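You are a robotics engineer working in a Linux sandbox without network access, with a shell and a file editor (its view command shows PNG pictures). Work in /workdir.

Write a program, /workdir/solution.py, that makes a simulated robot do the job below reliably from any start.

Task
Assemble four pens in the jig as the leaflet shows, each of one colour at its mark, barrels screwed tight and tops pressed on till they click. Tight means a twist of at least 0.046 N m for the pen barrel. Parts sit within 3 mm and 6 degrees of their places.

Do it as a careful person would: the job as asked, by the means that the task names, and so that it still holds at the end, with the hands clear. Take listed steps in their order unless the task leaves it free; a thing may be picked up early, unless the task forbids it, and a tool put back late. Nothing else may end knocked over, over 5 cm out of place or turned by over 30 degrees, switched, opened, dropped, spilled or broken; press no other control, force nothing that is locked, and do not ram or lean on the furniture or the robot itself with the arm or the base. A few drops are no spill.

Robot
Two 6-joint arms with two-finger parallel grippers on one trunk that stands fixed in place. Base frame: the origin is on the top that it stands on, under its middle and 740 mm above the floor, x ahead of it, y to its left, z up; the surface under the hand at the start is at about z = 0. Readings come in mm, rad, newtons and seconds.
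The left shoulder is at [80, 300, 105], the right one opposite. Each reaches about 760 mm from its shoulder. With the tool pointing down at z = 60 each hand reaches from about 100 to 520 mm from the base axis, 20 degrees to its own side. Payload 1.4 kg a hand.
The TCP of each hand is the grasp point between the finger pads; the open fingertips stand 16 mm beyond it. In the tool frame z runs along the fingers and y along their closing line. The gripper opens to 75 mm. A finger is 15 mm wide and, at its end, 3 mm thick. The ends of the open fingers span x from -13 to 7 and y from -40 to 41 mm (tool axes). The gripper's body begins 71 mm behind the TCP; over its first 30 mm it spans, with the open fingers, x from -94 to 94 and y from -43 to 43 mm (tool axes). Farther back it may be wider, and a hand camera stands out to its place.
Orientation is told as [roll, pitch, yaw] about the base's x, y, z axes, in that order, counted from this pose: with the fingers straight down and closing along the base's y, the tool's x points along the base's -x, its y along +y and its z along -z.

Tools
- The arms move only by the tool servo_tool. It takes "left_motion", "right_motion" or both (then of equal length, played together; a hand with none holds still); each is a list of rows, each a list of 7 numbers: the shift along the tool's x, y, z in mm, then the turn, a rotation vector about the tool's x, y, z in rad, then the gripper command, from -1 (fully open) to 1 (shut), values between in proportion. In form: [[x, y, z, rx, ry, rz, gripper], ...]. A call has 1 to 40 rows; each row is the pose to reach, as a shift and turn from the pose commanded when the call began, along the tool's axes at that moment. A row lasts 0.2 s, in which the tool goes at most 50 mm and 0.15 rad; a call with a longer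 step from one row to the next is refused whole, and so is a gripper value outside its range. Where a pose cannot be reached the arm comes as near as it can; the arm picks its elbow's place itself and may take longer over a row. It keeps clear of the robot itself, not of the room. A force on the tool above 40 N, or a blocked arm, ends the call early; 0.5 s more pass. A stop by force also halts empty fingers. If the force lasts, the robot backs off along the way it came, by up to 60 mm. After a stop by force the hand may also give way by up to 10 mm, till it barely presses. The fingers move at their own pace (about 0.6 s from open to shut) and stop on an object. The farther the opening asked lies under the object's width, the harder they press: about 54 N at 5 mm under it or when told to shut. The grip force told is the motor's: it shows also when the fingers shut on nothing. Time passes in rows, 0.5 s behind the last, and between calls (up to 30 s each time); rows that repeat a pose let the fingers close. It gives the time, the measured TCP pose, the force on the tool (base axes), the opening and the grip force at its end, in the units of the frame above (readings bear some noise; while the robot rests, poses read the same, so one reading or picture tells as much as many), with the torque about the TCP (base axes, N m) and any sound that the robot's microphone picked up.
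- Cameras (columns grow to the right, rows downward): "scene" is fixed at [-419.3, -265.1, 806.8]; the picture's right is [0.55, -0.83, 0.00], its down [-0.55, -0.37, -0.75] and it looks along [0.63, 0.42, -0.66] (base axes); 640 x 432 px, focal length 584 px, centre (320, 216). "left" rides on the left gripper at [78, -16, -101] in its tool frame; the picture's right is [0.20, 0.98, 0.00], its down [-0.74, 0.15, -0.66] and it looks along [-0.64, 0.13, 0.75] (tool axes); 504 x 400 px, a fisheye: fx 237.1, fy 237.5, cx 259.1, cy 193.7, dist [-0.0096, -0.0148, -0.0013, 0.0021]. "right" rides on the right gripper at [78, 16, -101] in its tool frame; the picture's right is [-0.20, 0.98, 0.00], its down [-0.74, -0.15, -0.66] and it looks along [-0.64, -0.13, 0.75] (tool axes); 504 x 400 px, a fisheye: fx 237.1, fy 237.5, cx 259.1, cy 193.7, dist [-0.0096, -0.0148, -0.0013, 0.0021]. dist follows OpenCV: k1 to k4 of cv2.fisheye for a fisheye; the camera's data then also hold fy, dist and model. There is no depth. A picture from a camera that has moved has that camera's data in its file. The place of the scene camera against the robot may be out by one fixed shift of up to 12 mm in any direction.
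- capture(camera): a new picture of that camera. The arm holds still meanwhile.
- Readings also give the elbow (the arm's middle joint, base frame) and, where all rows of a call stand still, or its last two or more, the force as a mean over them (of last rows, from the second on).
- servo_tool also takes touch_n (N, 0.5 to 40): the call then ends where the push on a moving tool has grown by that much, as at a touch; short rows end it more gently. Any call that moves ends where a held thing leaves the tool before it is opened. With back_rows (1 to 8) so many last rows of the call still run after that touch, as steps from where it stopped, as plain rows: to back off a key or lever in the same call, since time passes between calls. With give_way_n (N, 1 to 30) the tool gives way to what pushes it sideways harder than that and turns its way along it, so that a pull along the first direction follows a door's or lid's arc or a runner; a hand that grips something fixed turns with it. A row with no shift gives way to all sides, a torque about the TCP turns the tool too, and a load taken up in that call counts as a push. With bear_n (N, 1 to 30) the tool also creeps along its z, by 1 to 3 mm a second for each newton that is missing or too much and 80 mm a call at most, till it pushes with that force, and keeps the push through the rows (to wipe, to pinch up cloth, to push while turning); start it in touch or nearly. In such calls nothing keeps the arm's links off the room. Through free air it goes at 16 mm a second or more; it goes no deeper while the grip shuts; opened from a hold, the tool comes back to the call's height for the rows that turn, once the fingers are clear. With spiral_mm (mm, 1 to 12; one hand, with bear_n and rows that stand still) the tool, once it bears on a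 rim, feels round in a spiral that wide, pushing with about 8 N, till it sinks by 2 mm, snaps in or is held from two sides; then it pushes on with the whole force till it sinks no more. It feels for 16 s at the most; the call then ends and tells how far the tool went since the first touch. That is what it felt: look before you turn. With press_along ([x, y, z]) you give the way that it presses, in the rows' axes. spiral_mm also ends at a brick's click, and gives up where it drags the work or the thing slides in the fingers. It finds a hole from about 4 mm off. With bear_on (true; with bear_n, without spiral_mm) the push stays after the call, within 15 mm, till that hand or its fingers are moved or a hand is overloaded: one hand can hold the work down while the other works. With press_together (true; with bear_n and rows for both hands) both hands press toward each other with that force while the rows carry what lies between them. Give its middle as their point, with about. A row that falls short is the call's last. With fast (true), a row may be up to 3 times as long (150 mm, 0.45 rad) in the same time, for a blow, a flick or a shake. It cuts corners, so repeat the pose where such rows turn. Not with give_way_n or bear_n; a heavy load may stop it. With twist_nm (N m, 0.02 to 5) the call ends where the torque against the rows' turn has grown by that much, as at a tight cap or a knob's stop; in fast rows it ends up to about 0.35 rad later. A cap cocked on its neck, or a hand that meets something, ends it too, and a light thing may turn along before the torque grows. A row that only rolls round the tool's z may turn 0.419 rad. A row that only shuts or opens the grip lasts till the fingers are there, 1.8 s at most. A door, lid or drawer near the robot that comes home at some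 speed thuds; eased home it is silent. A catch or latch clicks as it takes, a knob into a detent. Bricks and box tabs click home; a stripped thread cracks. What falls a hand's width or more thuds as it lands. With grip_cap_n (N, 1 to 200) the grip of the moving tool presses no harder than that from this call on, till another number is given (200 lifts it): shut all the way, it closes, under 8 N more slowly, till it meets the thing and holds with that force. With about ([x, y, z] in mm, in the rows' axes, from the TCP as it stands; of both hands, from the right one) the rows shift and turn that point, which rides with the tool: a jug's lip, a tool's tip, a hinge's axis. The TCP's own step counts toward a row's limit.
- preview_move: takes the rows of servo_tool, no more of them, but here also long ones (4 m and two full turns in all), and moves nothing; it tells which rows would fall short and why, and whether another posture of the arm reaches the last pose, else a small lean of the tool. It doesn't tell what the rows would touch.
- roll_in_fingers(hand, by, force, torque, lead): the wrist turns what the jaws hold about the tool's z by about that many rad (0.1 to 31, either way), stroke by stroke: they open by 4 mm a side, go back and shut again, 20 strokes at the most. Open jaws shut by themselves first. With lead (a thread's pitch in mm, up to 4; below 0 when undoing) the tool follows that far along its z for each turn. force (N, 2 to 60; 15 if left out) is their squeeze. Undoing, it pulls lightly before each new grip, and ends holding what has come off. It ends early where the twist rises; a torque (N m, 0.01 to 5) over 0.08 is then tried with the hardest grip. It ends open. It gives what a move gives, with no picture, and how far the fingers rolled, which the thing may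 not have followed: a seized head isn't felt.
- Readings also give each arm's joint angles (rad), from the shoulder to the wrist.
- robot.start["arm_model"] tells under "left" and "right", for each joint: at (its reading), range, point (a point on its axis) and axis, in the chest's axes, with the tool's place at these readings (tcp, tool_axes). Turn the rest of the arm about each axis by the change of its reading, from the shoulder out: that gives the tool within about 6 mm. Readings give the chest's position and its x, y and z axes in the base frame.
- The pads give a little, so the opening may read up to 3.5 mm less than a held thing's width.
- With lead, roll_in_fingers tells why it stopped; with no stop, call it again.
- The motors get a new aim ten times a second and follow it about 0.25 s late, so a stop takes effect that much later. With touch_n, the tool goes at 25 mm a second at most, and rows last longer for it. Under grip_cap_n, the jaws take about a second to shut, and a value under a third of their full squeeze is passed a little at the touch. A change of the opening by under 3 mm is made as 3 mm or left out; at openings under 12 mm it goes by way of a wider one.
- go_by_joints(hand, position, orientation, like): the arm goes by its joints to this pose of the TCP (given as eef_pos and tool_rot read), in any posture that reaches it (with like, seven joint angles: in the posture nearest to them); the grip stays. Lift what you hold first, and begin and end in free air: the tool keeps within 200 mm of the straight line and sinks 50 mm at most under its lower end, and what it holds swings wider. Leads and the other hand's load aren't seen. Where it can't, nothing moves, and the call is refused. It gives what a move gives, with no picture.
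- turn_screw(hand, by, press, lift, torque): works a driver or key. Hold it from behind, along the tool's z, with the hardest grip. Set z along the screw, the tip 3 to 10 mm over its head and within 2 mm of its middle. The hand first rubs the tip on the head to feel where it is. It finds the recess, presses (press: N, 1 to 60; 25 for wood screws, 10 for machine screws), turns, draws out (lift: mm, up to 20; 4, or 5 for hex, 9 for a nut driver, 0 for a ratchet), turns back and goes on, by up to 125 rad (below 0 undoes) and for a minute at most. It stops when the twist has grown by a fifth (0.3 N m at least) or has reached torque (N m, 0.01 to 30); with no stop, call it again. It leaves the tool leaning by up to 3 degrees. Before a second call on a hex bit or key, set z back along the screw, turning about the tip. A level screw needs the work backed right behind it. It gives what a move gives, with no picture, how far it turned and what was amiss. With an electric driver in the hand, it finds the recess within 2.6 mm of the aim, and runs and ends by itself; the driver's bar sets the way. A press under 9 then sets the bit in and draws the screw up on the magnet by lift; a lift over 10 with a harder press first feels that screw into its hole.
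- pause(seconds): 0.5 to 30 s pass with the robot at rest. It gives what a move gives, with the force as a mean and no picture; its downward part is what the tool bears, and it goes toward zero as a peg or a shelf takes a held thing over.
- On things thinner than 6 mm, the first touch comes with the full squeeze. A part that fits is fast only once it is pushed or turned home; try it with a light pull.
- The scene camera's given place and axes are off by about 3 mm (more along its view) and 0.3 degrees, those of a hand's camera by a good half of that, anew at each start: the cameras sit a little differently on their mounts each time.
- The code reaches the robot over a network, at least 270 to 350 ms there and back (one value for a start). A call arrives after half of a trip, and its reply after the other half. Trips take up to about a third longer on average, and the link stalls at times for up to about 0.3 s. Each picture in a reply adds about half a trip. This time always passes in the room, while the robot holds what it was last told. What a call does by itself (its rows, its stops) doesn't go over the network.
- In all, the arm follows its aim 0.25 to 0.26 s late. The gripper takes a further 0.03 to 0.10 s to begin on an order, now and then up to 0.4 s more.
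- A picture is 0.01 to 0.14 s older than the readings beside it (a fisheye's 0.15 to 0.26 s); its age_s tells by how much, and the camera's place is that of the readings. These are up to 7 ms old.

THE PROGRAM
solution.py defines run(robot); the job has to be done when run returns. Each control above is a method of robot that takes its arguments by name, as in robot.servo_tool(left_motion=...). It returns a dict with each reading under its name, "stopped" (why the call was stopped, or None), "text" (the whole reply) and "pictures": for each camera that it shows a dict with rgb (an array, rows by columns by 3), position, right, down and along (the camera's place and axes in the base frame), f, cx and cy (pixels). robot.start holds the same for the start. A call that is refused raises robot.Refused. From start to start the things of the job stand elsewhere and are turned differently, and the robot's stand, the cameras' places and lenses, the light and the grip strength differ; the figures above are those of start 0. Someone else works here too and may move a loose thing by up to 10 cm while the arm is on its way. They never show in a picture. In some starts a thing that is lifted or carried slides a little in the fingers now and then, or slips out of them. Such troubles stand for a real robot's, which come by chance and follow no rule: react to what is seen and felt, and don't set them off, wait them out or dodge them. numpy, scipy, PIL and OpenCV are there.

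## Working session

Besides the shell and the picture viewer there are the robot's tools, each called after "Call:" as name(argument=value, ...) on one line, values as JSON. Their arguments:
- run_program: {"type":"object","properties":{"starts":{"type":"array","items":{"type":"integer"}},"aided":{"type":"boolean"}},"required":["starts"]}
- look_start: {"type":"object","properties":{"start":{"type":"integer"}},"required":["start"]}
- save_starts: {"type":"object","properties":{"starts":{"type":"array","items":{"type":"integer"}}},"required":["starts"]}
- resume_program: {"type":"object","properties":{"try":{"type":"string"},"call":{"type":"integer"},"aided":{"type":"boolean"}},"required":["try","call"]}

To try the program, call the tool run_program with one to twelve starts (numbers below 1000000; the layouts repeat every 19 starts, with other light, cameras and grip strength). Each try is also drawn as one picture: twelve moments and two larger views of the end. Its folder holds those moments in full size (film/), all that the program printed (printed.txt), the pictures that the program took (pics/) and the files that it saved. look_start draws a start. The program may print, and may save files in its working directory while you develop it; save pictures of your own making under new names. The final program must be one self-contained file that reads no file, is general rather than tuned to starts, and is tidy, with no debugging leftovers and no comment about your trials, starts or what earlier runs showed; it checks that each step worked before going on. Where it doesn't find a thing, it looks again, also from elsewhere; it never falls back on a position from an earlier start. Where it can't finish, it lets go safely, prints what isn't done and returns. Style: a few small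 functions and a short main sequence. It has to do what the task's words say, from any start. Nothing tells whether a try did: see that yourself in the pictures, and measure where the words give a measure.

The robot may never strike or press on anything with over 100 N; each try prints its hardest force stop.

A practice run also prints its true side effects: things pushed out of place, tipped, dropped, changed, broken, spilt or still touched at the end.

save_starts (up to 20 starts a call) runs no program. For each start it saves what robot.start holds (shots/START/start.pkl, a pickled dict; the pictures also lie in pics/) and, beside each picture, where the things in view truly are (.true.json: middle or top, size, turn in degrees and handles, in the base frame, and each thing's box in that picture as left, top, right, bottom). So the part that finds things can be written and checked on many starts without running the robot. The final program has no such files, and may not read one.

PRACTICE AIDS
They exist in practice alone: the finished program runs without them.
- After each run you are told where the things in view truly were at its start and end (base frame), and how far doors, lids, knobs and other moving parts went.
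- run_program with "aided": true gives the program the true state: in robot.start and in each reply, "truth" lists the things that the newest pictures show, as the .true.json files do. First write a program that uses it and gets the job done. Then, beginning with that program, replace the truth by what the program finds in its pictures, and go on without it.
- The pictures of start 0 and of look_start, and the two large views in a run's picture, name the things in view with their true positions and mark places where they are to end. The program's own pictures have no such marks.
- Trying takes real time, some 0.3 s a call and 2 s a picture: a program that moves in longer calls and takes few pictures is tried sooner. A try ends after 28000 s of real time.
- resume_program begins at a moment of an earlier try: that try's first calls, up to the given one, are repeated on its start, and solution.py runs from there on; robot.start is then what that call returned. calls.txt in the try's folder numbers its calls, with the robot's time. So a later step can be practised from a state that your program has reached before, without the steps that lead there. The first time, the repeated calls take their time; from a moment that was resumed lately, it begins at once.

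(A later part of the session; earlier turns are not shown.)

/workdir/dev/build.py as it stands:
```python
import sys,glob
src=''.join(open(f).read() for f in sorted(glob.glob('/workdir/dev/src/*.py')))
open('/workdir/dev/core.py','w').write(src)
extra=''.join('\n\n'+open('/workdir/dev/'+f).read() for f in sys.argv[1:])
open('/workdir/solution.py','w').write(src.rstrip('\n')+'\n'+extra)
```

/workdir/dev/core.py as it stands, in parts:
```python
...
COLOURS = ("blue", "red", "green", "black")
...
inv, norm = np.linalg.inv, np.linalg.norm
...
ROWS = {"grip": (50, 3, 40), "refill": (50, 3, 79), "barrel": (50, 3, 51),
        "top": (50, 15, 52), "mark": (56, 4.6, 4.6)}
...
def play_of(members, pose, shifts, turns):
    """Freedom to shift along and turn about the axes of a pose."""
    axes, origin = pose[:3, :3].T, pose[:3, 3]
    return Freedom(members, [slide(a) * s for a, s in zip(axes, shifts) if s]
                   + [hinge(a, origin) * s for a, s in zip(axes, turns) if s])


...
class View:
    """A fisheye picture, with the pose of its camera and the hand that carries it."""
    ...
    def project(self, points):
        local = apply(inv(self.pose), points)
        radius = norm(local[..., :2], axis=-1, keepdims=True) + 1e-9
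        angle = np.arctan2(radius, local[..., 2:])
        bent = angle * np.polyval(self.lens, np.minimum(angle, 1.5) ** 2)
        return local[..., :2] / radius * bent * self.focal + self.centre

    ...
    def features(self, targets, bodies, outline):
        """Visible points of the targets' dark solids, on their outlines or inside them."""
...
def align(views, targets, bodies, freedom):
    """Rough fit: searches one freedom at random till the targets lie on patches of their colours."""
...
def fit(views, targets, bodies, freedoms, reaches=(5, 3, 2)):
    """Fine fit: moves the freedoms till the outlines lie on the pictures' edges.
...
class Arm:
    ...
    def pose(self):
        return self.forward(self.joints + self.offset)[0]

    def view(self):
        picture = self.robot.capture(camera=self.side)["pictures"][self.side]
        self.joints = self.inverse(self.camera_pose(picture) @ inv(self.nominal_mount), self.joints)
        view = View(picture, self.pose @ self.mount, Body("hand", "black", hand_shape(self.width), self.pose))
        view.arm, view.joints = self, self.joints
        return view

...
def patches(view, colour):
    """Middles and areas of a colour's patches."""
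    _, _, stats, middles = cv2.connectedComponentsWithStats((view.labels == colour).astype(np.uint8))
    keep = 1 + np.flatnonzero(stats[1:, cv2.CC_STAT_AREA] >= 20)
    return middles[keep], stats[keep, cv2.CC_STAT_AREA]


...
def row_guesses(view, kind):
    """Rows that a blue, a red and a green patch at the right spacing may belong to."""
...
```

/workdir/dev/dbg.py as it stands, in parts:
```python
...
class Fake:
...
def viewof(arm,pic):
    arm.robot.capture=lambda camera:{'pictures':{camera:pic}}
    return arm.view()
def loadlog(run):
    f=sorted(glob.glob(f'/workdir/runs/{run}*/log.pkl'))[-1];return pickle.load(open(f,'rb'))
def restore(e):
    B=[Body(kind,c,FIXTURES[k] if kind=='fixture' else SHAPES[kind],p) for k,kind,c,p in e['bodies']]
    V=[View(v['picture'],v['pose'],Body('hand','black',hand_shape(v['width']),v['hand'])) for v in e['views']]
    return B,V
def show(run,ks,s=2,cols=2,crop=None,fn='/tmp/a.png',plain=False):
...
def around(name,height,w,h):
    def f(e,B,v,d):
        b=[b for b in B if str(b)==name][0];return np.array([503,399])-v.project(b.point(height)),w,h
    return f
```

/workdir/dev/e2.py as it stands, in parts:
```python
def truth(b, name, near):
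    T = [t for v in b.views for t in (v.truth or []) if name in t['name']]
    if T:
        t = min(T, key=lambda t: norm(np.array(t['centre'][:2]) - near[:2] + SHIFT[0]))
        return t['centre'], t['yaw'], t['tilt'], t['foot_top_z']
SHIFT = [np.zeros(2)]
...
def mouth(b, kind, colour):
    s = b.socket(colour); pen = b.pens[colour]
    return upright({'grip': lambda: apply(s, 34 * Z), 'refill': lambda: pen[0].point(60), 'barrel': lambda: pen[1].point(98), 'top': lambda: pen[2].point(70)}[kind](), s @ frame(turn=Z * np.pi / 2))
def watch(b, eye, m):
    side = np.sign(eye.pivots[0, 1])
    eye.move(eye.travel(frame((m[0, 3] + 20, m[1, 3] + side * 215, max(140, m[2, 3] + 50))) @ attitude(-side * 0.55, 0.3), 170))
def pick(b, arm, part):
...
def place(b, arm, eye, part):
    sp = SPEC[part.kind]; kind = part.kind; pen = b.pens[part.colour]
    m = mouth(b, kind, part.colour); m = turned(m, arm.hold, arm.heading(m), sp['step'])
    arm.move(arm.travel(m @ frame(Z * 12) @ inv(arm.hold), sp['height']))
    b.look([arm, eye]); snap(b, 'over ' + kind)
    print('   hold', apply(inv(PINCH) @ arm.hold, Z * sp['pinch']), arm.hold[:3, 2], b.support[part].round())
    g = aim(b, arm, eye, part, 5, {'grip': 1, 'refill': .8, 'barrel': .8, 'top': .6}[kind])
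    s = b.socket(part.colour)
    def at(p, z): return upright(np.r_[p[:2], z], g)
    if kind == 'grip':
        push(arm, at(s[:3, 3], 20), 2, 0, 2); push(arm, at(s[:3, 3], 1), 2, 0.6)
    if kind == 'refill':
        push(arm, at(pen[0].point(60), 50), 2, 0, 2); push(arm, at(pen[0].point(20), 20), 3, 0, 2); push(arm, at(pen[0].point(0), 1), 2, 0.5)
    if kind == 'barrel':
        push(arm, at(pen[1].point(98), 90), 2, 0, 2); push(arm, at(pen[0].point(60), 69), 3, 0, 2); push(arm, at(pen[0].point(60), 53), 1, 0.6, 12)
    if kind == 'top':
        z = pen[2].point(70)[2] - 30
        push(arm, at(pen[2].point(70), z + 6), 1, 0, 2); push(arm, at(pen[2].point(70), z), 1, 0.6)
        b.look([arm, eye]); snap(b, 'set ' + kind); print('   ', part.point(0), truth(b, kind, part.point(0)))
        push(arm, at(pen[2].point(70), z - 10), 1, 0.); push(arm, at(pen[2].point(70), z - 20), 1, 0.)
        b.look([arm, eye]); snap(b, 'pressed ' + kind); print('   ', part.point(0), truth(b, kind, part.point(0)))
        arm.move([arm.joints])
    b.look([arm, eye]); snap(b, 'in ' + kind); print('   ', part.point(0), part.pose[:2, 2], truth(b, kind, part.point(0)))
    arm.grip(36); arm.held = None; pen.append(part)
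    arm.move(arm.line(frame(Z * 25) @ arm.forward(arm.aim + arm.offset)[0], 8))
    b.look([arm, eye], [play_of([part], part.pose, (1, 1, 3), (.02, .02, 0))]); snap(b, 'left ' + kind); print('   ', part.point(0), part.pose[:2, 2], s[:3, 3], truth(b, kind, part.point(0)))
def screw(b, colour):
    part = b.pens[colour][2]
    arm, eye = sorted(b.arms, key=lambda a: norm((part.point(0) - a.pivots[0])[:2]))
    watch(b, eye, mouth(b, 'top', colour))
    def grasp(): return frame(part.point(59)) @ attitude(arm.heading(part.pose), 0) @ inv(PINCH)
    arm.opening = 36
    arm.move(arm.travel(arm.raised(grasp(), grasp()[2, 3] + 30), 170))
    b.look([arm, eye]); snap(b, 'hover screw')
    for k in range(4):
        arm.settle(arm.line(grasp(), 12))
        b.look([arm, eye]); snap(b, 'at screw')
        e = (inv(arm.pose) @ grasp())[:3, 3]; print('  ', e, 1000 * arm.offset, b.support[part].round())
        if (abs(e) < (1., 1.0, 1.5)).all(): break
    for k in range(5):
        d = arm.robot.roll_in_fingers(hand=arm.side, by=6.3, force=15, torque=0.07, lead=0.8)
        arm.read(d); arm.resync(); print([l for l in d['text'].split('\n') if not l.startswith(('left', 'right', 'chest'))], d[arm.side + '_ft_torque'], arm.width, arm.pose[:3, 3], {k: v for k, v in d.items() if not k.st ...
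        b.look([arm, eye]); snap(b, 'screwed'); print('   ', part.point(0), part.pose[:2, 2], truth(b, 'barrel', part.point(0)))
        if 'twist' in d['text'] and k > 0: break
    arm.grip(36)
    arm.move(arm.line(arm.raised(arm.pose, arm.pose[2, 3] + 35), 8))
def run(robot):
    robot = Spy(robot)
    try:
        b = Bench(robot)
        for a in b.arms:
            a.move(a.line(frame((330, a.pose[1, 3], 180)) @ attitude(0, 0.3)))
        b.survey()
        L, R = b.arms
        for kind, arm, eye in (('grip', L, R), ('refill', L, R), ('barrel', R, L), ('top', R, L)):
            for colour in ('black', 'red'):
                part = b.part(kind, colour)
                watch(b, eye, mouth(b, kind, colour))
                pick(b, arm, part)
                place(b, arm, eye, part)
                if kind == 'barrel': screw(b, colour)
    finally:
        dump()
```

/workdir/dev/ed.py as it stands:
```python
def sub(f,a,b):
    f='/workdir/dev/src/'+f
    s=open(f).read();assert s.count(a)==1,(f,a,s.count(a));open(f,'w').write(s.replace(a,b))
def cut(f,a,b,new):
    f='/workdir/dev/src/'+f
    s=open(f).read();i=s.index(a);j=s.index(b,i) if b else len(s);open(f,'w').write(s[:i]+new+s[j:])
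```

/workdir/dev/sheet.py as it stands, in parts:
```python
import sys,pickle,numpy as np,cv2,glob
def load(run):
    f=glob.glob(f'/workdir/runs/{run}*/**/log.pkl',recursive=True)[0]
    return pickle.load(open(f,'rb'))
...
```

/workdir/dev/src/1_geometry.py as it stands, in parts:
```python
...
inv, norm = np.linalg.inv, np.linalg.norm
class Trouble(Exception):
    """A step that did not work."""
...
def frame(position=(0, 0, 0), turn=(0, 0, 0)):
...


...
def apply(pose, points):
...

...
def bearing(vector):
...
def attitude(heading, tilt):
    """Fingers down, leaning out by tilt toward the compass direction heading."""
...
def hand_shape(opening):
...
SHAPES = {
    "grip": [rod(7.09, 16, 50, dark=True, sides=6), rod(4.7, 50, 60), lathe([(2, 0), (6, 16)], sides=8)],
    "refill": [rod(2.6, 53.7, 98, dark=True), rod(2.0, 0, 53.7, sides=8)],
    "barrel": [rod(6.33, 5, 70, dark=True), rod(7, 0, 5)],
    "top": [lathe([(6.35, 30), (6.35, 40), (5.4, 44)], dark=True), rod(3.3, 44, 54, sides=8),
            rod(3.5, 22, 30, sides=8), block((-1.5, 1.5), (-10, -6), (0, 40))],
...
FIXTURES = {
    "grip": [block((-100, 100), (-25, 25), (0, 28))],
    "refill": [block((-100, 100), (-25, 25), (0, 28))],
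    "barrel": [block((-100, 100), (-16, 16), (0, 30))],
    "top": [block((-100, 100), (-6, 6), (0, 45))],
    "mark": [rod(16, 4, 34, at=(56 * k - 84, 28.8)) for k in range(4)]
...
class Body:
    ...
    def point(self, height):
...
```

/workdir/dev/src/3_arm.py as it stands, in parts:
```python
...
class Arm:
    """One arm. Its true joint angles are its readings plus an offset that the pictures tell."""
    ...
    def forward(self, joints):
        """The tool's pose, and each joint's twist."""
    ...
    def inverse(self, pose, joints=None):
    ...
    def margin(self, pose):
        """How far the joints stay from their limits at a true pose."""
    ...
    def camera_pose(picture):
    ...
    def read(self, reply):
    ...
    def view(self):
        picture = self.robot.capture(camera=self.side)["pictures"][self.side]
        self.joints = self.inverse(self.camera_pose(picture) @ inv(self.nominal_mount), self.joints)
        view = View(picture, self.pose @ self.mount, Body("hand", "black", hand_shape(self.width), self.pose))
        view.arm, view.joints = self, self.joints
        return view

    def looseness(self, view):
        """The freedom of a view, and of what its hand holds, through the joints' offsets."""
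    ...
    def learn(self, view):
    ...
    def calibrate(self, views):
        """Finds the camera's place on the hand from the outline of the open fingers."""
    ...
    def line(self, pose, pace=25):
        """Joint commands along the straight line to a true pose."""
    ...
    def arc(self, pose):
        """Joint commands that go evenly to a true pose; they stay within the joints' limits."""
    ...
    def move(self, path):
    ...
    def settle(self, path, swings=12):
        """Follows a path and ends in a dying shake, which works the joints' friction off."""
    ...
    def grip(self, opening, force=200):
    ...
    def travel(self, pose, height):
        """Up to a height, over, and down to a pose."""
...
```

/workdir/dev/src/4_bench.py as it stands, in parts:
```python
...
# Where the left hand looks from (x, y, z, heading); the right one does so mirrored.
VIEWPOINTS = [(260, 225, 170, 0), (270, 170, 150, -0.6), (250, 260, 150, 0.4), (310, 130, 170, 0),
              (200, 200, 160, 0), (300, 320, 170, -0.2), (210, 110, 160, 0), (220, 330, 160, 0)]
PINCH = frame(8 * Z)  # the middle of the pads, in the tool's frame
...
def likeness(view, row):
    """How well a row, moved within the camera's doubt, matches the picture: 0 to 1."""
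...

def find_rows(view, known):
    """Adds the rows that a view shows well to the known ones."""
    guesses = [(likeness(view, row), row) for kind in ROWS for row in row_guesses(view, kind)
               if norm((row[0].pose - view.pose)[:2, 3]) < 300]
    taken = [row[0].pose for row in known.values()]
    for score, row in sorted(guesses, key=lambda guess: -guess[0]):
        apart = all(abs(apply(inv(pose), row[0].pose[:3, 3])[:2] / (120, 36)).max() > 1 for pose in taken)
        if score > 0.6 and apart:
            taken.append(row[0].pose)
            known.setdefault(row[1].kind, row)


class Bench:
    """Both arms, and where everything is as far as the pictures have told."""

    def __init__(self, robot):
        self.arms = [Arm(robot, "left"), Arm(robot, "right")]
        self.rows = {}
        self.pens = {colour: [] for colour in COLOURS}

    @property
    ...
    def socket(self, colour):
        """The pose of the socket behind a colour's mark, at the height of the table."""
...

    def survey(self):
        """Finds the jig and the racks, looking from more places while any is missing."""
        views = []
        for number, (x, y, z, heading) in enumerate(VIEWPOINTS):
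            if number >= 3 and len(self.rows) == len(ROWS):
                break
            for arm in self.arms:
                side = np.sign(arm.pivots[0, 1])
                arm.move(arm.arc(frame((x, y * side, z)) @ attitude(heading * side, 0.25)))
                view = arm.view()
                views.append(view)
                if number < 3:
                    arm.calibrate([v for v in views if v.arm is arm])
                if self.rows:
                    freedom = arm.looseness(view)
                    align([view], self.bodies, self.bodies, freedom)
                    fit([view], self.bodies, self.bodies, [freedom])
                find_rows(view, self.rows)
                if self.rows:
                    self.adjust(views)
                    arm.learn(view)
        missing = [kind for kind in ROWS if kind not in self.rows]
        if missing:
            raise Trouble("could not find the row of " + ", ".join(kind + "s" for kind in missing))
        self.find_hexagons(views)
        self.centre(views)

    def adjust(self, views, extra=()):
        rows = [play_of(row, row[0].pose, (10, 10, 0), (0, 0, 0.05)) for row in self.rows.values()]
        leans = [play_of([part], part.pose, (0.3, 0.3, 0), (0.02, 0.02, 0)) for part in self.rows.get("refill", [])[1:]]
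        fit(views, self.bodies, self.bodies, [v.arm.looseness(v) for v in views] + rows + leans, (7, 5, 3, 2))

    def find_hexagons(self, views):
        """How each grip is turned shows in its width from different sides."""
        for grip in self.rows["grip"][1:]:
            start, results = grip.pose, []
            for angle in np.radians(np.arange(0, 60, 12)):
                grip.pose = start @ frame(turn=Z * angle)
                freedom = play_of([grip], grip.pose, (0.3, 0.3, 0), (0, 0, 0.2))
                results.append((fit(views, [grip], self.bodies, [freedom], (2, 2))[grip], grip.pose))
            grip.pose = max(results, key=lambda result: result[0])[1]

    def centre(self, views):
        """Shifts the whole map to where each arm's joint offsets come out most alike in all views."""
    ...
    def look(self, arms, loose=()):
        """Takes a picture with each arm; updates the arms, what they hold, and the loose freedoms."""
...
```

```bash
cd /workdir/dev; cat > t11.py <<'E'
from dbg import *
import core
def likeness2(view, row):
    freedom = play_of(row, row[0].pose, (3, 3, 10), (0.03, 0.05, 0.03))
    align([view], row[1:], row, freedom)
    support = fit([view], row[1:], row, [freedom], (4, 2))
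    points, _, index = view.features(row[1:], row, outline=True)
    shares = [];R=[];I=[]
    for k, body in enumerate(row[1:]):
        pixels = view.project(points[index == k]).astype(np.float32)
        if len(pixels) < 15:
            return None
        shares.append(support[body] / len(pixels))
        if body.colour != "black":
            middles, areas = patches(view, COLOURS.index(body.colour))
            ratio = areas[np.argmin(norm(middles - pixels.mean(0), axis=1))] / cv2.contourArea(cv2.convexHull(pixels))
            R.append(ratio)
    return np.array(shares),np.array(R)
for run in ('007','006'):
  L=loadlog(run)['log']
  B,V=restore(L[0])
  T={k:p[:2,3] for k,kind,c,p in L[0]['bodies'] if kind=='fixture'}
  for n,v in enumerate(V):
    for kind in ROWS:
        for row in row_guesses(v,kind):
            if norm((row[0].pose - v.pose)[:2, 3]) < 300:
                s=likeness2(v,row)
                if s is None: continue
                sc=np.mean(s[0])*np.mean(np.minimum(s[1],1/s[1]))
                ok=norm(row[0].pose[:2,3]-T[kind])<12
                if sc>0.35 or ok: print(n,'TRUE ' if ok else 'false',kind,row[0].pose[:3,3].round(),s[0],s[1],round(sc,2))
E
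python3 t11.py
```

```text
0 TRUE  grip [288. 203.   7.] [0.7  0.59 0.68 0.61] [0.81 0.65 0.63] 0.45
0 TRUE  grip [290. 203.  -0.] [0.39 0.41 0.67 0.52] [0.71 0.68 0.67] 0.34
0 TRUE  refill [292. 263.  -1.] [0.95 0.97 0.91 0.94] [0.49 0.64 0.67] 0.57
1 false grip [ 295. -233.   -0.] [0.52 0.53 0.5  0.6 ] [0.95 0.76 0.71] 0.43
1 false grip [ 294. -161.   18.] [0.79 0.62 0.64 0.88] [1.55 1.56 2.21] 0.42
1 TRUE  barrel [ 290. -162.   -1.] [0.93 0.98 0.97 0.96] [0.95 1.02 1.07] 0.92
2 false grip [213.  94.  -7.] [0.61 0.67 0.61 0.  ] [1.02 1.23 1.7 ] 0.37
2 false grip [213.  47.  -7.] [0.47 0.48 0.54 0.49] [0.88 1.04 1.41] 0.42
2 TRUE  mark [212.  19.   2.] [0.86 0.91 0.81 0.88] [0.88 0.85 0.89] 0.75
2 false mark [212.  76.   3.] [0.   0.84 0.9  0.81] [0.87 0.84 0.89] 0.55
3 false grip [212.  27. -13.] [0.67 0.68 0.58 0.  ] [1.12 0.81 0.77] 0.4
3 false grip [213. -20. -14.] [0.69 0.71 0.63 0.64] [0.98 0.73 0.66] 0.53
3 false grip [ 290. -162.   21.] [0.8  0.34 0.46 0.44] [1.48 1.4  1.45] 0.35
3 false barrel [ 341. -162.   -0.] [0.93 0.95 0.95 0.  ] [0.93 0.93 0.99] 0.67
3 TRUE  barrel [ 290. -162.    0.] [0.81 0.93 0.95 0.91] [0.91 0.92 0.94] 0.83
3 TRUE  mark [212.  18.  -0.] [0.96 0.98 0.99 0.84] [0.82 0.8  0.88] 0.79
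3 false mark [213.  75.  -0.] [0.02 0.98 0.99 0.98] [0.82 0.79 0.88] 0.62
4 TRUE  grip [290. 204.   3.] [0.78 0.79 0.64 0.58] [12.33  0.77  0.77] 0.38
4 TRUE  refill [292. 263.  -1.] [0.97 0.96 0.96 0.96] [0.67 0.73 0.54] 0.62
5 false grip [ 293. -233.    1.] [0.57 0.53 0.53 0.54] [0.92 0.84 0.68] 0.44
5 false grip [ 350. -160.   11.] [0.96 0.82 0.85 0.  ] [1.68 1.79 1.79] 0.38
5 false barrel [ 342. -162.   -1.] [0.95 0.98 0.99 0.  ] [0.92 1.05 1.15] 0.67
5 TRUE  top [ 289. -232.    0.] [0.98 0.84 0.77 0.91] [0.95 2.12 1.74] 0.58
7 false grip [ 291. -234.    3.] [0.47 0.69 0.65 0.48] [0.69 0.67 0.63] 0.38
7 TRUE  top [ 290. -232.   -0.] [0.9  0.85 0.88 0.86] [1.18 1.14 1.15] 0.75
8 TRUE  grip [291. 203.   2.] [0.71 0.79 0.71 0.68] [0.78 0.74 0.67] 0.53
8 TRUE  refill [292. 263.  -1.] [0.98 0.96 0.87 0.98] [0.6  0.61 0.59] 0.57
8 TRUE  mark [212.  18.  -0.] [0.82 0.92 0.83 0.85] [0.9  0.84 0.89] 0.75
8 false mark [212.  75.   2.] [0.12 0.78 0.9  0.82] [0.88 0.82 0.88] 0.57
9 false grip [ 297. -234.   -1.] [0.57 0.48 0.53 0.65] [0.79 0.69 0.61] 0.39
9 false grip [ 302. -161.    8.] [0.84 0.89 0.86 0.91] [1.82 1.62 1.32] 0.56
9 false barrel [ 346. -162.   -4.] [0.96 1.   0.95 0.  ] [1.2  1.24 1.22] 0.59
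9 TRUE  barrel [ 292. -162.   -1.] [0.96 0.97 0.96 0.91] [1.16 1.21 0.78] 0.78
9 TRUE  top [ 288. -231.    1.] [0.83 0.93 0.86 0.89] [1.02 1.97 1.87] 0.59
9 false top [ 240. -231.   -0.] [0.15 0.79 0.95 0.84] [1.05 2.02 1.9 ] 0.45
11 false grip [ 343. -158.   12.] [0.87 0.94 0.79 0.  ] [1.69 1.74 1.67] 0.38
11 false barrel [ 341. -162.   -0.] [0.99 0.99 0.99 0.  ] [0.93 0.95 0.98] 0.71
11 TRUE  barrel [ 290. -162.   -0.] [0.99 0.99 0.99 0.99] [0.92 0.95 0.98] 0.94
12 TRUE  barrel [ 291. -164.   -1.] [0.88 0.95 0.95 0.92] [0.93 0.92 0.87] 0.84
12 TRUE  mark [213.  19.  -0.] [0.85 0.8  0.75 0.86] [0.91 0.88 0.94] 0.74
12 false mark [213.  74.  -1.] [0.   0.83 0.82 0.8 ] [0.9  0.89 0.96] 0.56
13 false grip [ 300. -166.   13.] [0.67 0.61 0.56 0.69] [1.67 1.59 1.48] 0.4
13 TRUE  barrel [ 291. -162.   -1.] [0.94 0.95 0.86 0.95] [0.97 0.95 0.89] 0.87
13 false top [ 238. -231.    1.] [0.   0.9  0.72 0.69] [1.15 1.11 1.03] 0.53
13 TRUE  mark [213.  18.  -1.] [0.96 0.96 0.93 0.89] [0.9  0.89 0.95] 0.86
13 false mark [212.  74.   1.] [0.   0.97 0.95 0.95] [0.9  0.89 0.94] 0.65
14 TRUE  grip [292. 203.   3.] [0.76 0.87 0.78 0.74] [0.81 0.73 0.67] 0.58
14 false top [288. 207.   2.] [0.72 0.75 0.61 0.56] [1.42 1.39 1.2 ] 0.5
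15 false grip [ 351. -154.   12.] [0.86 0.89 0.81 0.  ] [1.73 1.67 1.54] 0.39
15 false grip [ 295. -157.   15.] [0.96 0.95 0.81 0.67] [1.65 1.58 1.46] 0.54
15 false barrel [ 342. -161.   -1.] [0.98 0.99 0.99 0.  ] [0.97 0.97 0.92] 0.7
15 TRUE  barrel [ 291. -162.   -0.] [0.98 0.98 0.99 0.99] [0.95 0.95 0.91] 0.93
15 TRUE  top [ 289. -233.    1.] [0.93 0.87 0.75 0.98] [1.19 1.42 1.7 ] 0.63
0 TRUE  refill [291. 262.  -1.] [0.97 0.97 0.94 0.94] [0.51 0.62 0.68] 0.57
1 false grip [ 291. -234.    0.] [0.6  0.59 0.49 0.6 ] [0.94 0.78 0.7 ] 0.46
1 false grip [ 293. -161.   16.] [0.32 0.71 0.72 0.79] [1.55 1.63 1.65] 0.4
1 TRUE  barrel [ 289. -163.   -1.] [1.04 0.97 1.   0.98] [0.91 1.02 0.99] 0.96
2 false grip [211.  46.  -7.] [0.52 0.57 0.62 0.56] [1.01 1.18 1.61] 0.46
2 TRUE  mark [210.  17.  -0.] [0.81 0.94 0.83 0.85] [0.89 0.85 0.9 ] 0.76
2 false mark [211.  74.   1.] [0.   0.78 0.93 0.82] [0.88 0.85 0.9 ] 0.55
3 false grip [211.  28. -14.] [0.68 0.6  0.52 0.  ] [1.14 0.83 0.73] 0.37
3 false grip [211. -19. -13.] [0.73 0.74 0.65 0.64] [0.98 0.74 0.62] 0.54
3 false grip [ 346. -161.   13.] [0.89 0.72 0.71 0.  ] [1.69 1.64 1.64] 0.35
3 false grip [ 288. -162.   21.] [0.81 0.38 0.5  0.6 ] [1.45 1.44 1.52] 0.39
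3 false barrel [ 338. -163.   -0.] [0.93 0.98 0.98 0.  ] [0.89 0.96 1.03] 0.68
3 TRUE  barrel [ 288. -163.    0.] [0.8  0.93 0.98 0.97] [0.88 0.94 0.98] 0.86
3 TRUE  mark [210.  18.  -1.] [0.95 0.99 0.99 0.85] [0.77 0.8  0.88] 0.77
3 false mark [211.  75.  -1.] [0.02 0.96 0.99 0.97] [0.77 0.8  0.88] 0.6
4 TRUE  refill [291. 262.  -1.] [0.96 0.94 0.96 0.93] [0.65 0.72 0.6 ] 0.62
5 false grip [ 290. -234.    0.] [0.52 0.57 0.57 0.54] [0.89 0.76 0.74] 0.44
5 false grip [ 347. -161.   12.] [0.95 0.81 0.86 0.  ] [1.64 1.79 1.74] 0.38
5 false barrel [ 339. -163.   -1.] [0.93 0.98 0.99 0.  ] [0.89 1.05 1.14] 0.66
7 false grip [ 288. -234.    5.] [0.42 0.72 0.58 0.51] [0.71 0.7  0.65] 0.38
7 TRUE  top [ 287. -233.    1.] [0.94 0.87 0.88 0.83] [1.19 1.05 1.16] 0.78
8 TRUE  grip [291. 203.   2.] [0.55 0.73 0.74 0.74] [0.74 0.72 0.7 ] 0.49
8 TRUE  refill [291. 262.  -1.] [0.99 0.94 0.93 0.97] [0.61 0.56 0.63] 0.58
8 TRUE  mark [210.  18.   0.] [0.79 0.9  0.81 0.83] [0.9  0.83 0.9 ] 0.73
8 false mark [210.  75.   3.] [0.12 0.72 0.86 0.78] [0.88 0.82 0.89] 0.54
9 false grip [ 296. -235.   -2.] [0.55 0.42 0.55 0.52] [0.79 0.65 0.62] 0.35
9 false grip [ 299. -162.   11.] [0.88 0.89 0.86 0.94] [1.76 1.62 1.34] 0.57
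9 false barrel [ 344. -163.   -4.] [0.92 0.94 0.81 0.  ] [1.2  1.27 1.23] 0.54
9 TRUE  barrel [ 289. -163.   -1.] [0.96 0.98 0.97 0.91] [1.14 1.23 0.81] 0.8
9 TRUE  top [ 286. -232.    1.] [0.89 0.56 0.78 0.98] [1.01 1.85 1.84] 0.55
9 false top [ 237. -232.   -0.] [0.04 0.89 0.51 0.77] [1.03 1.88 1.87] 0.38
10 TRUE  grip [291. 203.   1.] [0.95 0.63 0.85 0.53] [1.29 0.8  0.62] 0.54
10 TRUE  refill [291. 263.  -1.] [0.   0.96 0.97 0.92] [2.98 0.79 0.82] 0.47
11 false grip [ 341. -159.   17.] [0.95 0.94 0.8  0.  ] [1.63 1.64 1.62] 0.41
11 false grip [ 289. -160.   11.] [0.51 0.92 0.96 0.66] [1.68 1.65 1.63] 0.46
11 false barrel [ 338. -163.   -1.] [0.94 0.98 0.98 0.  ] [0.93 0.94 0.99] 0.69
11 TRUE  barrel [ 288. -163.   -0.] [1.03 0.98 0.98 0.98] [0.92 0.93 0.98] 0.94
12 TRUE  mark [210.  18.   0.] [0.81 0.82 0.74 0.89] [0.9  0.86 0.93] 0.73
12 false mark [208.  75.   7.] [0.   0.71 0.75 0.78] [0.84 0.84 0.94] 0.49
13 false grip [ 297. -167.    7.] [0.77 0.61 0.64 0.72] [1.74 1.71 1.56] 0.41
13 TRUE  barrel [ 289. -163.   -1.] [0.96 0.95 0.9  0.95] [1.01 1.01 0.91] 0.91
13 false top [ 235. -231.    2.] [0.   0.85 0.89 0.74] [1.08 1.04 1.07] 0.58
13 TRUE  mark [211.  18.  -1.] [0.98 0.98 0.9  0.83] [0.89 0.91 0.96] 0.85
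13 false mark [210.  72.   2.] [0.   0.97 0.98 0.96] [0.9  0.9  0.94] 0.67
14 TRUE  grip [290. 203.   2.] [0.75 0.86 0.79 0.69] [0.81 0.71 0.67] 0.57
14 false top [288. 206.   1.] [0.78 0.76 0.66 0.66] [1.44 1.36 1.21] 0.54
15 false grip [ 349. -156.   12.] [0.88 0.88 0.76 0.  ] [1.69 1.66 1.53] 0.39
15 false grip [ 293. -158.   15.] [0.96 0.95 0.78 0.62] [1.63 1.57 1.46] 0.53
15 false barrel [ 339. -162.   -1.] [0.99 0.99 0.98 0.  ] [0.95 0.96 0.92] 0.7
15 TRUE  barrel [ 289. -162.   -1.] [0.98 0.98 0.99 0.98] [0.94 0.95 0.91] 0.92
15 TRUE  top [ 286. -234.    1.] [0.92 0.92 0.77 0.91] [1.17 1.51 1.66] 0.62
```

```bash
cd /workdir/dev; cat > p1.py <<'E'
from ed import *
sub('3_arm.py','''        self.joints = self.inverse(self.camera_pose(picture) @ inv(self.nominal_mount), self.joints)
        view = View(picture, self.pose @ self.mount, Body("hand", "black", hand_shape(self.width), self.pose))
''','''        view = View(picture, self.pose @ self.mount, Body("hand", "black", hand_shape(self.width), self.pose))
''')
cut('4_bench.py','VIEWPOINTS = [','PINCH','''VIEWPOINTS = [(205, 90, 160, 0), (195, 200, 165, 0), (215, 320, 165, 0), (270, 170, 150, -0.6),
              (280, 80, 160, 0), (280, 260, 170, 0), (175, 120, 160, 0), (290, 350, 170, -0.2)]
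''')
cut('4_bench.py','def find_rows','class Bench','''def sightings(view, kinds):
    """The rows that a view may show, each with its likeness."""
    guesses = [row for kind in kinds for row in row_guesses(view, kind)
               if norm((row[0].pose - view.pose)[:2, 3]) < 300]
    return [(score, row) for row in guesses if (score := likeness(view, row)) > 0.4]


def best_rows(guesses):
    """One row of each kind, the likeliest first, no two in the same place."""
    rows = {}
    for _, row in sorted(guesses, key=lambda guess: -guess[0]):
        gaps = [apply(inv(other[0].pose), row[0].pose[:3, 3])[:2] for other in rows.values()]
        if all(abs(gap / (120, 36)).max() > 1 for gap in gaps):
            rows.setdefault(row[1].kind, row)
    return rows


''')
cut('4_bench.py','    def survey(self):','    def adjust','''    def survey(self):
        """Finds the jig and the racks, looking from more places while any is missing."""
        views, guesses = [], []
        for number, (x, y, z, heading) in enumerate(VIEWPOINTS):
            for arm in self.arms:
                side = np.sign(arm.pivots[0, 1])
                arm.move(arm.arc(frame((x, y * side, z)) @ attitude(heading * side, 0.2)))
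                views.append(arm.view())
                arm.calibrate([view for view in views if view.arm is arm])
                guesses += sightings(views[-1], ROWS)
                if number == 0:
                    arm.move(arm.arc(frame((200, 200 * side, z)) @ attitude(0, 0.2)))
            rough = best_rows(guesses)
            if number >= 2 and len(rough) == len(ROWS):
                self.chart(views, rough)
                if len(self.rows) == len(ROWS):
                    return self.centre(views)
        raise Trouble("could not find the jig and all four racks")

    def chart(self, views, rough):
        """Ties the views together by the rows that they share, adding each row as it comes up."""
        self.rows = {}
        for number, view in enumerate(views * 2):
            view.hand.pose = view.arm.forward(view.joints + view.arm.offset)[0]
            view.pose = view.hand.pose @ view.arm.mount
            if self.rows:
                align([view], self.bodies, self.bodies, view.arm.looseness(view))
                fit([view], self.bodies, self.bodies, [view.arm.looseness(view)])
            guesses = sightings(view, [kind for kind in ROWS if kind not in self.rows])
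            self.rows.update(best_rows([(score, row) for score, row in guesses
                                        if norm((row[0].pose - rough[row[1].kind][0].pose)[:2, 3]) < 40]))
            if self.rows:
                self.adjust(views[:number + 1])
                view.arm.learn(view)
                view.arm.doubt = 0.02
        self.find_hexagons(views)

''')
sub('4_bench.py','for grip in self.rows["grip"][1:]:','for grip in self.rows.get("grip", [])[1:]:')
sub('4_bench.py','def adjust(self, views, extra=()):','def adjust(self, views):')
E
python3 p1.py; python3 build.py
cat > t12.py <<'E'
from dbg import *
S=pickle.load(open('shots/0/start.pkl','rb')) if 0 else pickle.load(open('/workdir/shots/0/start.pkl','rb'))
b=Bench(Fake(S))
for x,y,z,h in VIEWPOINTS:
    print([a.margin(frame((x,y*s,z))@attitude(h*s,0.2)).round(2) for a,s in zip(b.arms,(1,-1))])
# replay the chart on the views of an earlier run
for run,ks in (('007',[12,13,8,9,14,15]),('006',[12,13,8,9,14,15]),('007',[0,1,2,3,4,5,6,7])):
    D=loadlog(run);e=D['log'][0]
    b=Bench(Fake(S));views=[];guesses=[];t=time.time()
    for k in ks:
        d=e['views'][k];arm=b.arms[d['side']=='right'];arm.joints=d['joints']
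        v=viewof(arm,d['picture']);views.append(v);arm.calibrate([w for w in views if w.arm is arm]);guesses+=sightings(v,ROWS)
    rough=best_rows(guesses);print({k:r[0].pose[:2,3].round() for k,r in rough.items()},time.time()-t)
    b.chart(views,rough);print({k:r[0].pose[:2,3].round(1) for k,r in b.rows.items()},time.time()-t)
    b.centre(views);print({k:r[0].pose[:2,3].round(1) for k,r in b.rows.items()},time.time()-t)
    for v in views: print(v.arm.side, 1000 * (v.arm.inverse(v.hand.pose, v.joints) - v.joints))
    if 'grip' in b.rows: print(np.degrees([bearing(g.pose[:, 0]) for g in b.rows['grip'][1:]]) % 60)
E
python3 t12.py
```

```text
[np.float64(0.18), np.float64(0.18)]
[np.float64(0.13), np.float64(0.13)]
[np.float64(0.14), np.float64(0.14)]
[np.float64(0.3), np.float64(0.3)]
[np.float64(0.2), np.float64(0.2)]
[np.float64(0.2), np.float64(0.2)]
[np.float64(0.15), np.float64(0.15)]
[np.float64(0.2), np.float64(0.2)]
{'barrel': array([ 270., -156.]), 'mark': array([192.,  14.]), 'top': array([ 272., -227.]), 'grip': array([272., 198.]), 'refill': array([272., 273.])} 5.465137481689453
{'mark': array([203.6,  31.1]), 'barrel': array([ 280.9, -149.6]), 'refill': array([284.9, 276. ]), 'grip': array([284.3, 215.9]), 'top': array([ 280.3, -219.6])} 19.35913395881653
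{'mark': array([212. ,  19.1]), 'barrel': array([ 289.7, -161.5]), 'refill': array([292.9, 264.1]), 'grip': array([292.4, 204. ]), 'top': array([ 289.2, -231.5])} 19.532430410385132
left [ 15.32   0.54 -10.13 -40.19  19.05  -1.19]
right [ -4.48   5.79  -8.06 -16.94  29.94  36.49]
left [ 11.07  -3.74 -10.92 -40.92  15.09  -6.66]
right [ -5.57   7.87  -9.33 -19.21  24.94  36.47]
left [ 15.24  -6.82 -10.26 -45.09  14.6   -4.97]
right [ -8.12   5.17  -6.45 -22.58  11.5   42.92]
[ 3.67 29.74 59.59 43.2 ]
{'barrel': array([ 276., -161.]), 'mark': array([192.,  15.]), 'top': array([ 273., -228.]), 'grip': array([272., 199.]), 'refill': array([267., 271.])} 5.542657852172852
{'mark': array([208.3,  26.2]), 'barrel': array([ 286.6, -153.9]), 'refill': array([288.1, 271.2]), 'grip': array([287.9, 211.3]), 'top': array([ 286.4, -224. ])} 19.03935480117798
{'mark': array([211.7,  19.3]), 'barrel': array([ 289.4, -161. ]), 'refill': array([292.4, 264.1]), 'grip': array([291.9, 204.2]), 'top': array([ 289. , -231.1])} 19.176623582839966
left [ 13.37  -4.19  -5.67 -42.13  17.14  -2.65]
right [ -5.99   5.99  -6.87 -17.64  29.22  37.49]
left [ 12.12  -4.58 -10.52 -40.54  14.07  -3.65]
right [ -5.92   6.76  -8.15 -21.17  26.    38.35]
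left [ 14.46  -7.36  -8.32 -45.52  14.56  -4.99]
right [ -5.11   7.27  -5.21 -23.94   8.3   40.48]
[ 5.15 30.49 11.35 17.87]
{'barrel': array([ 273., -161.]), 'mark': array([190.,  16.]), 'top': array([ 281., -234.]), 'refill': array([269., 264.]), 'grip': array([272., 209.])} 6.633878946304321
{'refill': array([282.5, 264.3]), 'grip': array([282.6, 205.2]), 'barrel': array([ 283.4, -160.1]), 'top': array([ 283.5, -230.1]), 'mark': array([204.3,  19.3])} 24.309030532836914
{'refill': array([291. , 261.2]), 'grip': array([290.6, 202.1]), 'barrel': array([ 288.6, -163.2]), 'top': array([ 288.1, -233.2]), 'mark': array([210.9,  16.8])} 24.475969076156616
left [ 21.27 -15.32   1.34 -49.46  17.36   4.75]
right [ -6.59  -1.45  -4.59 -18.81  21.39  34.3 ]
left [ 20.41  -1.98  -8.82 -43.68  19.73   5.99]
right [ -8.18  -1.1   -3.24 -19.85  26.78  36.88]
left [ 17.99 -19.53   2.3  -48.01   8.89  -0.15]
right [ -8.86  -2.62  -1.8  -21.94  19.33  34.32]
left [ 28.49  -5.02  -8.24 -41.39  23.27   9.5 ]
right [ -6.4    3.27  -7.32 -14.39  22.75  34.91]
[12.48 26.09 59.84 16.94]
```

```bash
cd /workdir/dev; cat > t13.py <<'E'
from dbg import *
for run in ('007','006'):
    L=loadlog(run)['log']
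    print([(t['centre'][:2],t['yaw']%60) for t in L[1]['views'][0]['truth'] if 'grip' in t['name']])
    for k,e in enumerate(L):
        if e['tag'] in('hover grip','at grip'):
            B,V=restore(e)
            out=[]
            for g in [b for b in B if b.kind=='grip']:
                start, results = g.pose, []
                for angle in np.radians(np.arange(0, 60, 12)):
                    g.pose = start @ frame(turn=Z * angle)
                    freedom = play_of([g], g.pose, (0.3, 0.3, 0), (0, 0, 0.2))
                    try: results.append((fit(V, [g], B, [freedom], (2, 2))[g], g.pose))
                    except Exception as ex: pass
                if results:
                  results.sort(key=lambda r:-r[0])
                  out.append((g.colour,[(round(r[0]),round(np.degrees(bearing(r[1][:,0]))%60)) for r in results[:3]]))
            print(k,e['tag'],out)
show('007',[1,3],s=4,cols=2,crop=around('black grip',40,160,160))
E
python3 t13.py
```

```text
[([305.0, 205.0], 30.0), ([205.0, 205.0], 40.0), ([355.0, 205.0], 50.0), ([255.0, 205.0], 0.0)]
1 hover grip [('red', [(26, 3), (25, 58), (20, 28)]), ('black', [(30, 28), (29, 25), (28, 49)]), ('blue', [(18, 51), (17, 0), (16, 17)]), ('green', [(0, 17), (0, 29), (0, 41)])]
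2 at grip [('red', [(25, 3), (23, 57), (19, 13)]), ('black', [(30, 26), (30, 27), (26, 49)]), ('blue', [(16, 54), (16, 2), (16, 14)]), ('green', [(0, 17), (0, 29), (0, 41)])]
3 at grip [('red', [(22, 2), (21, 57), (18, 13)]), ('black', [(31, 26), (30, 25), (26, 49)]), ('blue', [(17, 2), (16, 25), (16, 16)]), ('green', [(0, 17), (0, 29), (0, 41)])]
[([305.0, 205.0], 30.0), ([205.0, 205.0], 40.0), ([355.0, 205.0], 50.0), ([255.0, 205.0], 0.0)]
1 hover grip [('red', [(26, 4), (22, 37), (21, 31)]), ('black', [(30, 28), (30, 26), (26, 53)]), ('blue', [(30, 52), (29, 37), (28, 56)]), ('green', [(0, 19), (0, 31), (0, 43)])]
2 at grip [('red', [(27, 5), (20, 12), (16, 35)]), ('black', [(30, 26), (30, 28), (27, 54)]), ('blue', [(16, 2), (16, 55), (16, 14)]), ('green', [(0, 19), (0, 31), (0, 43)])]
3 at grip [('red', [(26, 6), (19, 13), (18, 17)]), ('black', [(29, 28), (29, 26), (26, 53)]), ('blue', [(17, 54), (17, 1), (17, 27)]), ('green', [(0, 19), (0, 31), (0, 43)])]
4 at grip [('red', [(27, 5), (20, 14), (18, 36)]), ('black', [(29, 28), (28, 29), (27, 51)]), ('blue', [(16, 3), (16, 25), (16, 56)]), ('green', [(0, 19), (0, 31), (0, 43)])]
```

View /tmp/a.png

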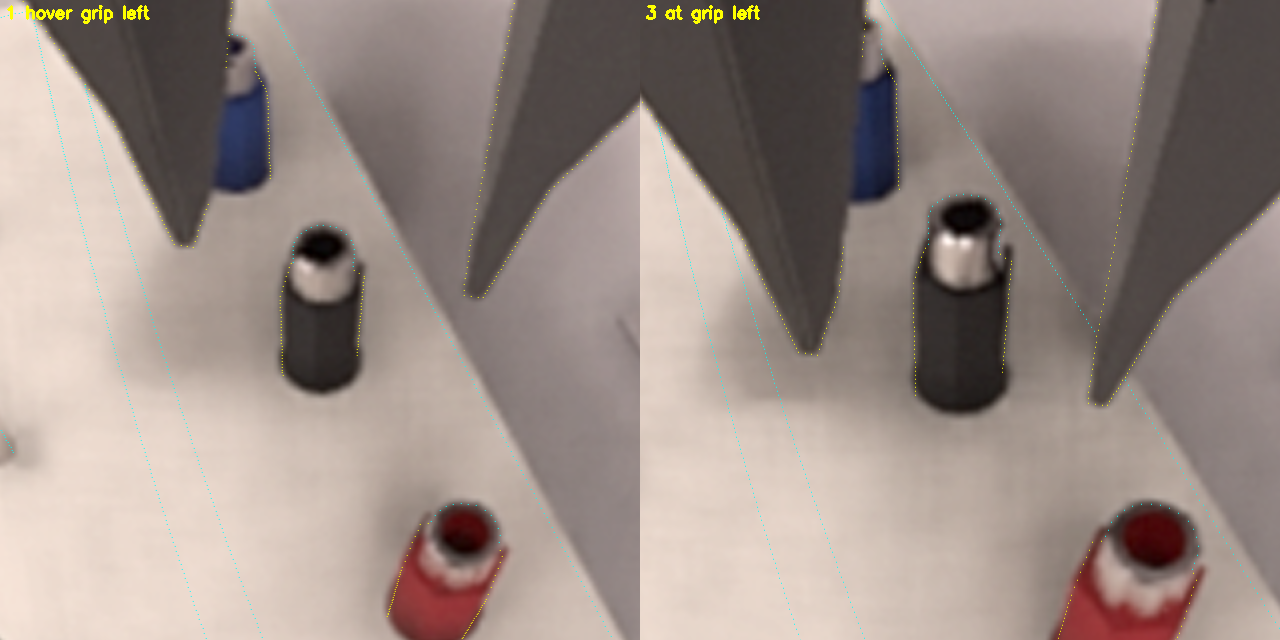

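```bash
cd /workdir/dev; cat > hook.py <<'E'
import sys, pickle, copy, time, glob
np.set_printoptions(suppress=True, linewidth=200, precision=2)
LOG = []
CALLS = []
BASE = [0]
TIMES = {}
T0 = time.time()
def snap(bench, tag, views=None):
    views = views or bench.views
    LOG.append(dict(tag=tag, time=bench.arms[0].reply.get('time'), call=BASE[0] + len(CALLS),
        views=[dict(picture=v.picture, pose=v.pose.copy(), hand=v.hand.pose.copy(), width=v.width if hasattr(v,'width') else 75, side=v.arm.side, joints=v.joints, truth=getattr(v,'truth',None)) for v in views],
        bodies=[(k, b.kind, b.colour, b.pose.copy()) for k, row in bench.rows.items() for b in row],
        pens={c: [p.kind for p in pen] for c, pen in bench.pens.items()},
        arms=[dict({k: copy.deepcopy(v) for k, v in vars(a).items() if k not in ('robot', 'held', 'reply')}, held=str(a.held)) for a in bench.arms]))
    print('   [snap %d %s call %d t %.0f]' % (len(LOG) - 1, tag, LOG[-1]['call'], time.time() - T0))
def revive(robot, run, k):
    e = pickle.load(open(sorted(glob.glob(f'/workdir/runs/{run}*/log.pkl'))[-1], 'rb'))['log'][k]
    b = Bench.__new__(Bench); b.rows = {}; BASE[0] = e['call']
    for row, kind, c, p in e['bodies']:
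        b.rows.setdefault(row, []).append(Body(kind, c, FIXTURES[row] if kind == 'fixture' else SHAPES[kind], p))
    b.pens = {c: [b.part(kind, c) for kind in pen] for c, pen in e['pens'].items()}
    b.arms = []
    for d in e['arms']:
        a = Arm.__new__(Arm); vars(a).update(d); a.robot = robot; a.reply = {}
        a.held = next((x for x in b.bodies if str(x) == d['held']), None); b.arms.append(a)
    return b
class Spy:
    def __init__(s, robot): s.r = robot; s.start = robot.start; s.Refused = robot.Refused; s.last = None; s.t = robot.start.get('time', 0)
    def __getattr__(s, name):
        def call(**kw):
            t = time.time()
            d = getattr(s.r, name)(**kw); s.last = d
            T = TIMES.setdefault(name, [0, 0., 0]); T[0] += 1; T[1] += time.time() - t; T[2] += len(kw.get('left_motion', kw.get('right_motion', [])))
            CALLS.append((name, kw, {k: v for k, v in d.items() if k != 'pictures'}))
            if d.get('stopped'): print('   STOP', name, d['stopped'])
            extra = [l for l in d.get('text', '').split('\n') if any(w in l.lower() for w in ('sound', 'heard', 'click', 'thud', 'crack', 'short', 'slip', 'left the'))]
            if extra: print('   TEXT', BASE[0] + len(CALLS), extra)
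            return d
        return call
_view = Arm.view
def view_(s):
    v = _view(s); v.width = s.width; v.truth = s.robot.last.get('truth'); return v
Arm.view = view_
_centre = Bench.centre
def centre_(s, views):
    _centre(s, views); snap(s, 'survey', views)
    for k, row in s.rows.items():
        print(k, row[0].pose[:2, 3], np.degrees(bearing(row[0].pose[:, 0])).round(1), [b.colour for b in row[1:]],
              np.degrees([bearing(b.pose[:, 0]) for b in row[1:]]) % 60 if k == 'grip' else '')
    for v in views: print(v.arm.side, 1000 * (v.arm.inverse(v.hand.pose, v.joints) - v.joints))
    for a in s.arms: print('mount', (a.mount - a.nominal_mount)[:3, 3])
Bench.centre = centre_
def dump():
    print('TIMES', TIMES, 'total', time.time() - T0, 'cpu', time.process_time())
    pickle.dump(dict(log=LOG, calls=CALLS), open('log.pkl', 'wb'))
E
python3 - <<'E'
s=open('/workdir/dev/e2.py').read()
i=s.index('def run(robot)')
s=s[:i]+'''def hextest(b, arm, part):
    def grasp(h): return frame(part.point(42)) @ attitude(h, 0.1) @ inv(PINCH)
    h0 = bearing(part.pose[:, 0]); h0 += np.pi / 3 * np.round((-0.5 - h0) / (np.pi / 3))
    arm.opening = 30
    arm.move(arm.travel(frame(Z * 35) @ grasp(h0), 150))
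    b.look([arm])
    for d in (0, 8, 16, 30):
        arm.settle(arm.line(grasp(h0 + np.radians(d)), 12))
        b.look([arm]); y0 = truth(b, 'grip', part.point(0))
        arm.grip(0, 20); w = arm.width
        arm.grip(0, 50); w2 = arm.width
        b.look([arm]); y1 = truth(b, 'grip', part.point(0))
        print('HEX heading', np.degrees(bearing(-arm.pose[:3, 0])).round(1) % 60, 'true', (y0[1] + 30) % 60, (y1[1] + 30) % 60, 'width', w, w2, y1)
        arm.grip(30)
    arm.move(arm.line(frame(Z * 40) @ arm.pose))
def run(robot):
    robot = Spy(robot)
    try:
        b = Bench(robot)
        for a in b.arms:
            a.move(a.line(frame((330, a.pose[1, 3], 180)) @ attitude(0, 0.3)))
        b.survey()
        L, R = b.arms
        SHIFT[0] = b.socket('black')[:2, 3] - (230, -64)
        hextest(b, L, b.part('grip', 'blue'))
        for kind, arm, eye in (('grip', L, R), ('refill', L, R), ('barrel', R, L), ('top', R, L)):
            for colour in ('black',):
                part = b.part(kind, colour)
                pick(b, arm, part)
                watch(b, eye, mouth(b, kind, colour))
                place(b, arm, eye, part)
                if kind == 'barrel': screw(b, colour)
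    finally:
        dump()
'''
s=s.replace("def screw(b, colour):\n    part = b.pens[colour][2]\n    arm, eye = sorted(b.arms, key=lambda a: norm((part.point(0) - a.pivots[0])[:2]))\n    watch(b, eye, mouth(b, 'top', colour))\n","def screw(b, colour):\n    part = b.pens[colour][2]\n    arm, eye = sorted(b.arms, key=lambda a: norm((part.point(0) - a.pivots[0])[:2]))\n")
s=s.replace("{'grip': 1, 'refill': .8, 'barrel': .8, 'top': .6}","{'grip': 2, 'refill': 1., 'barrel': 1., 'top': .6}")
open('/workdir/dev/e3.py','w').write(s)
E
python3 build.py hook.py e3.py
```

```text
(no output)
```

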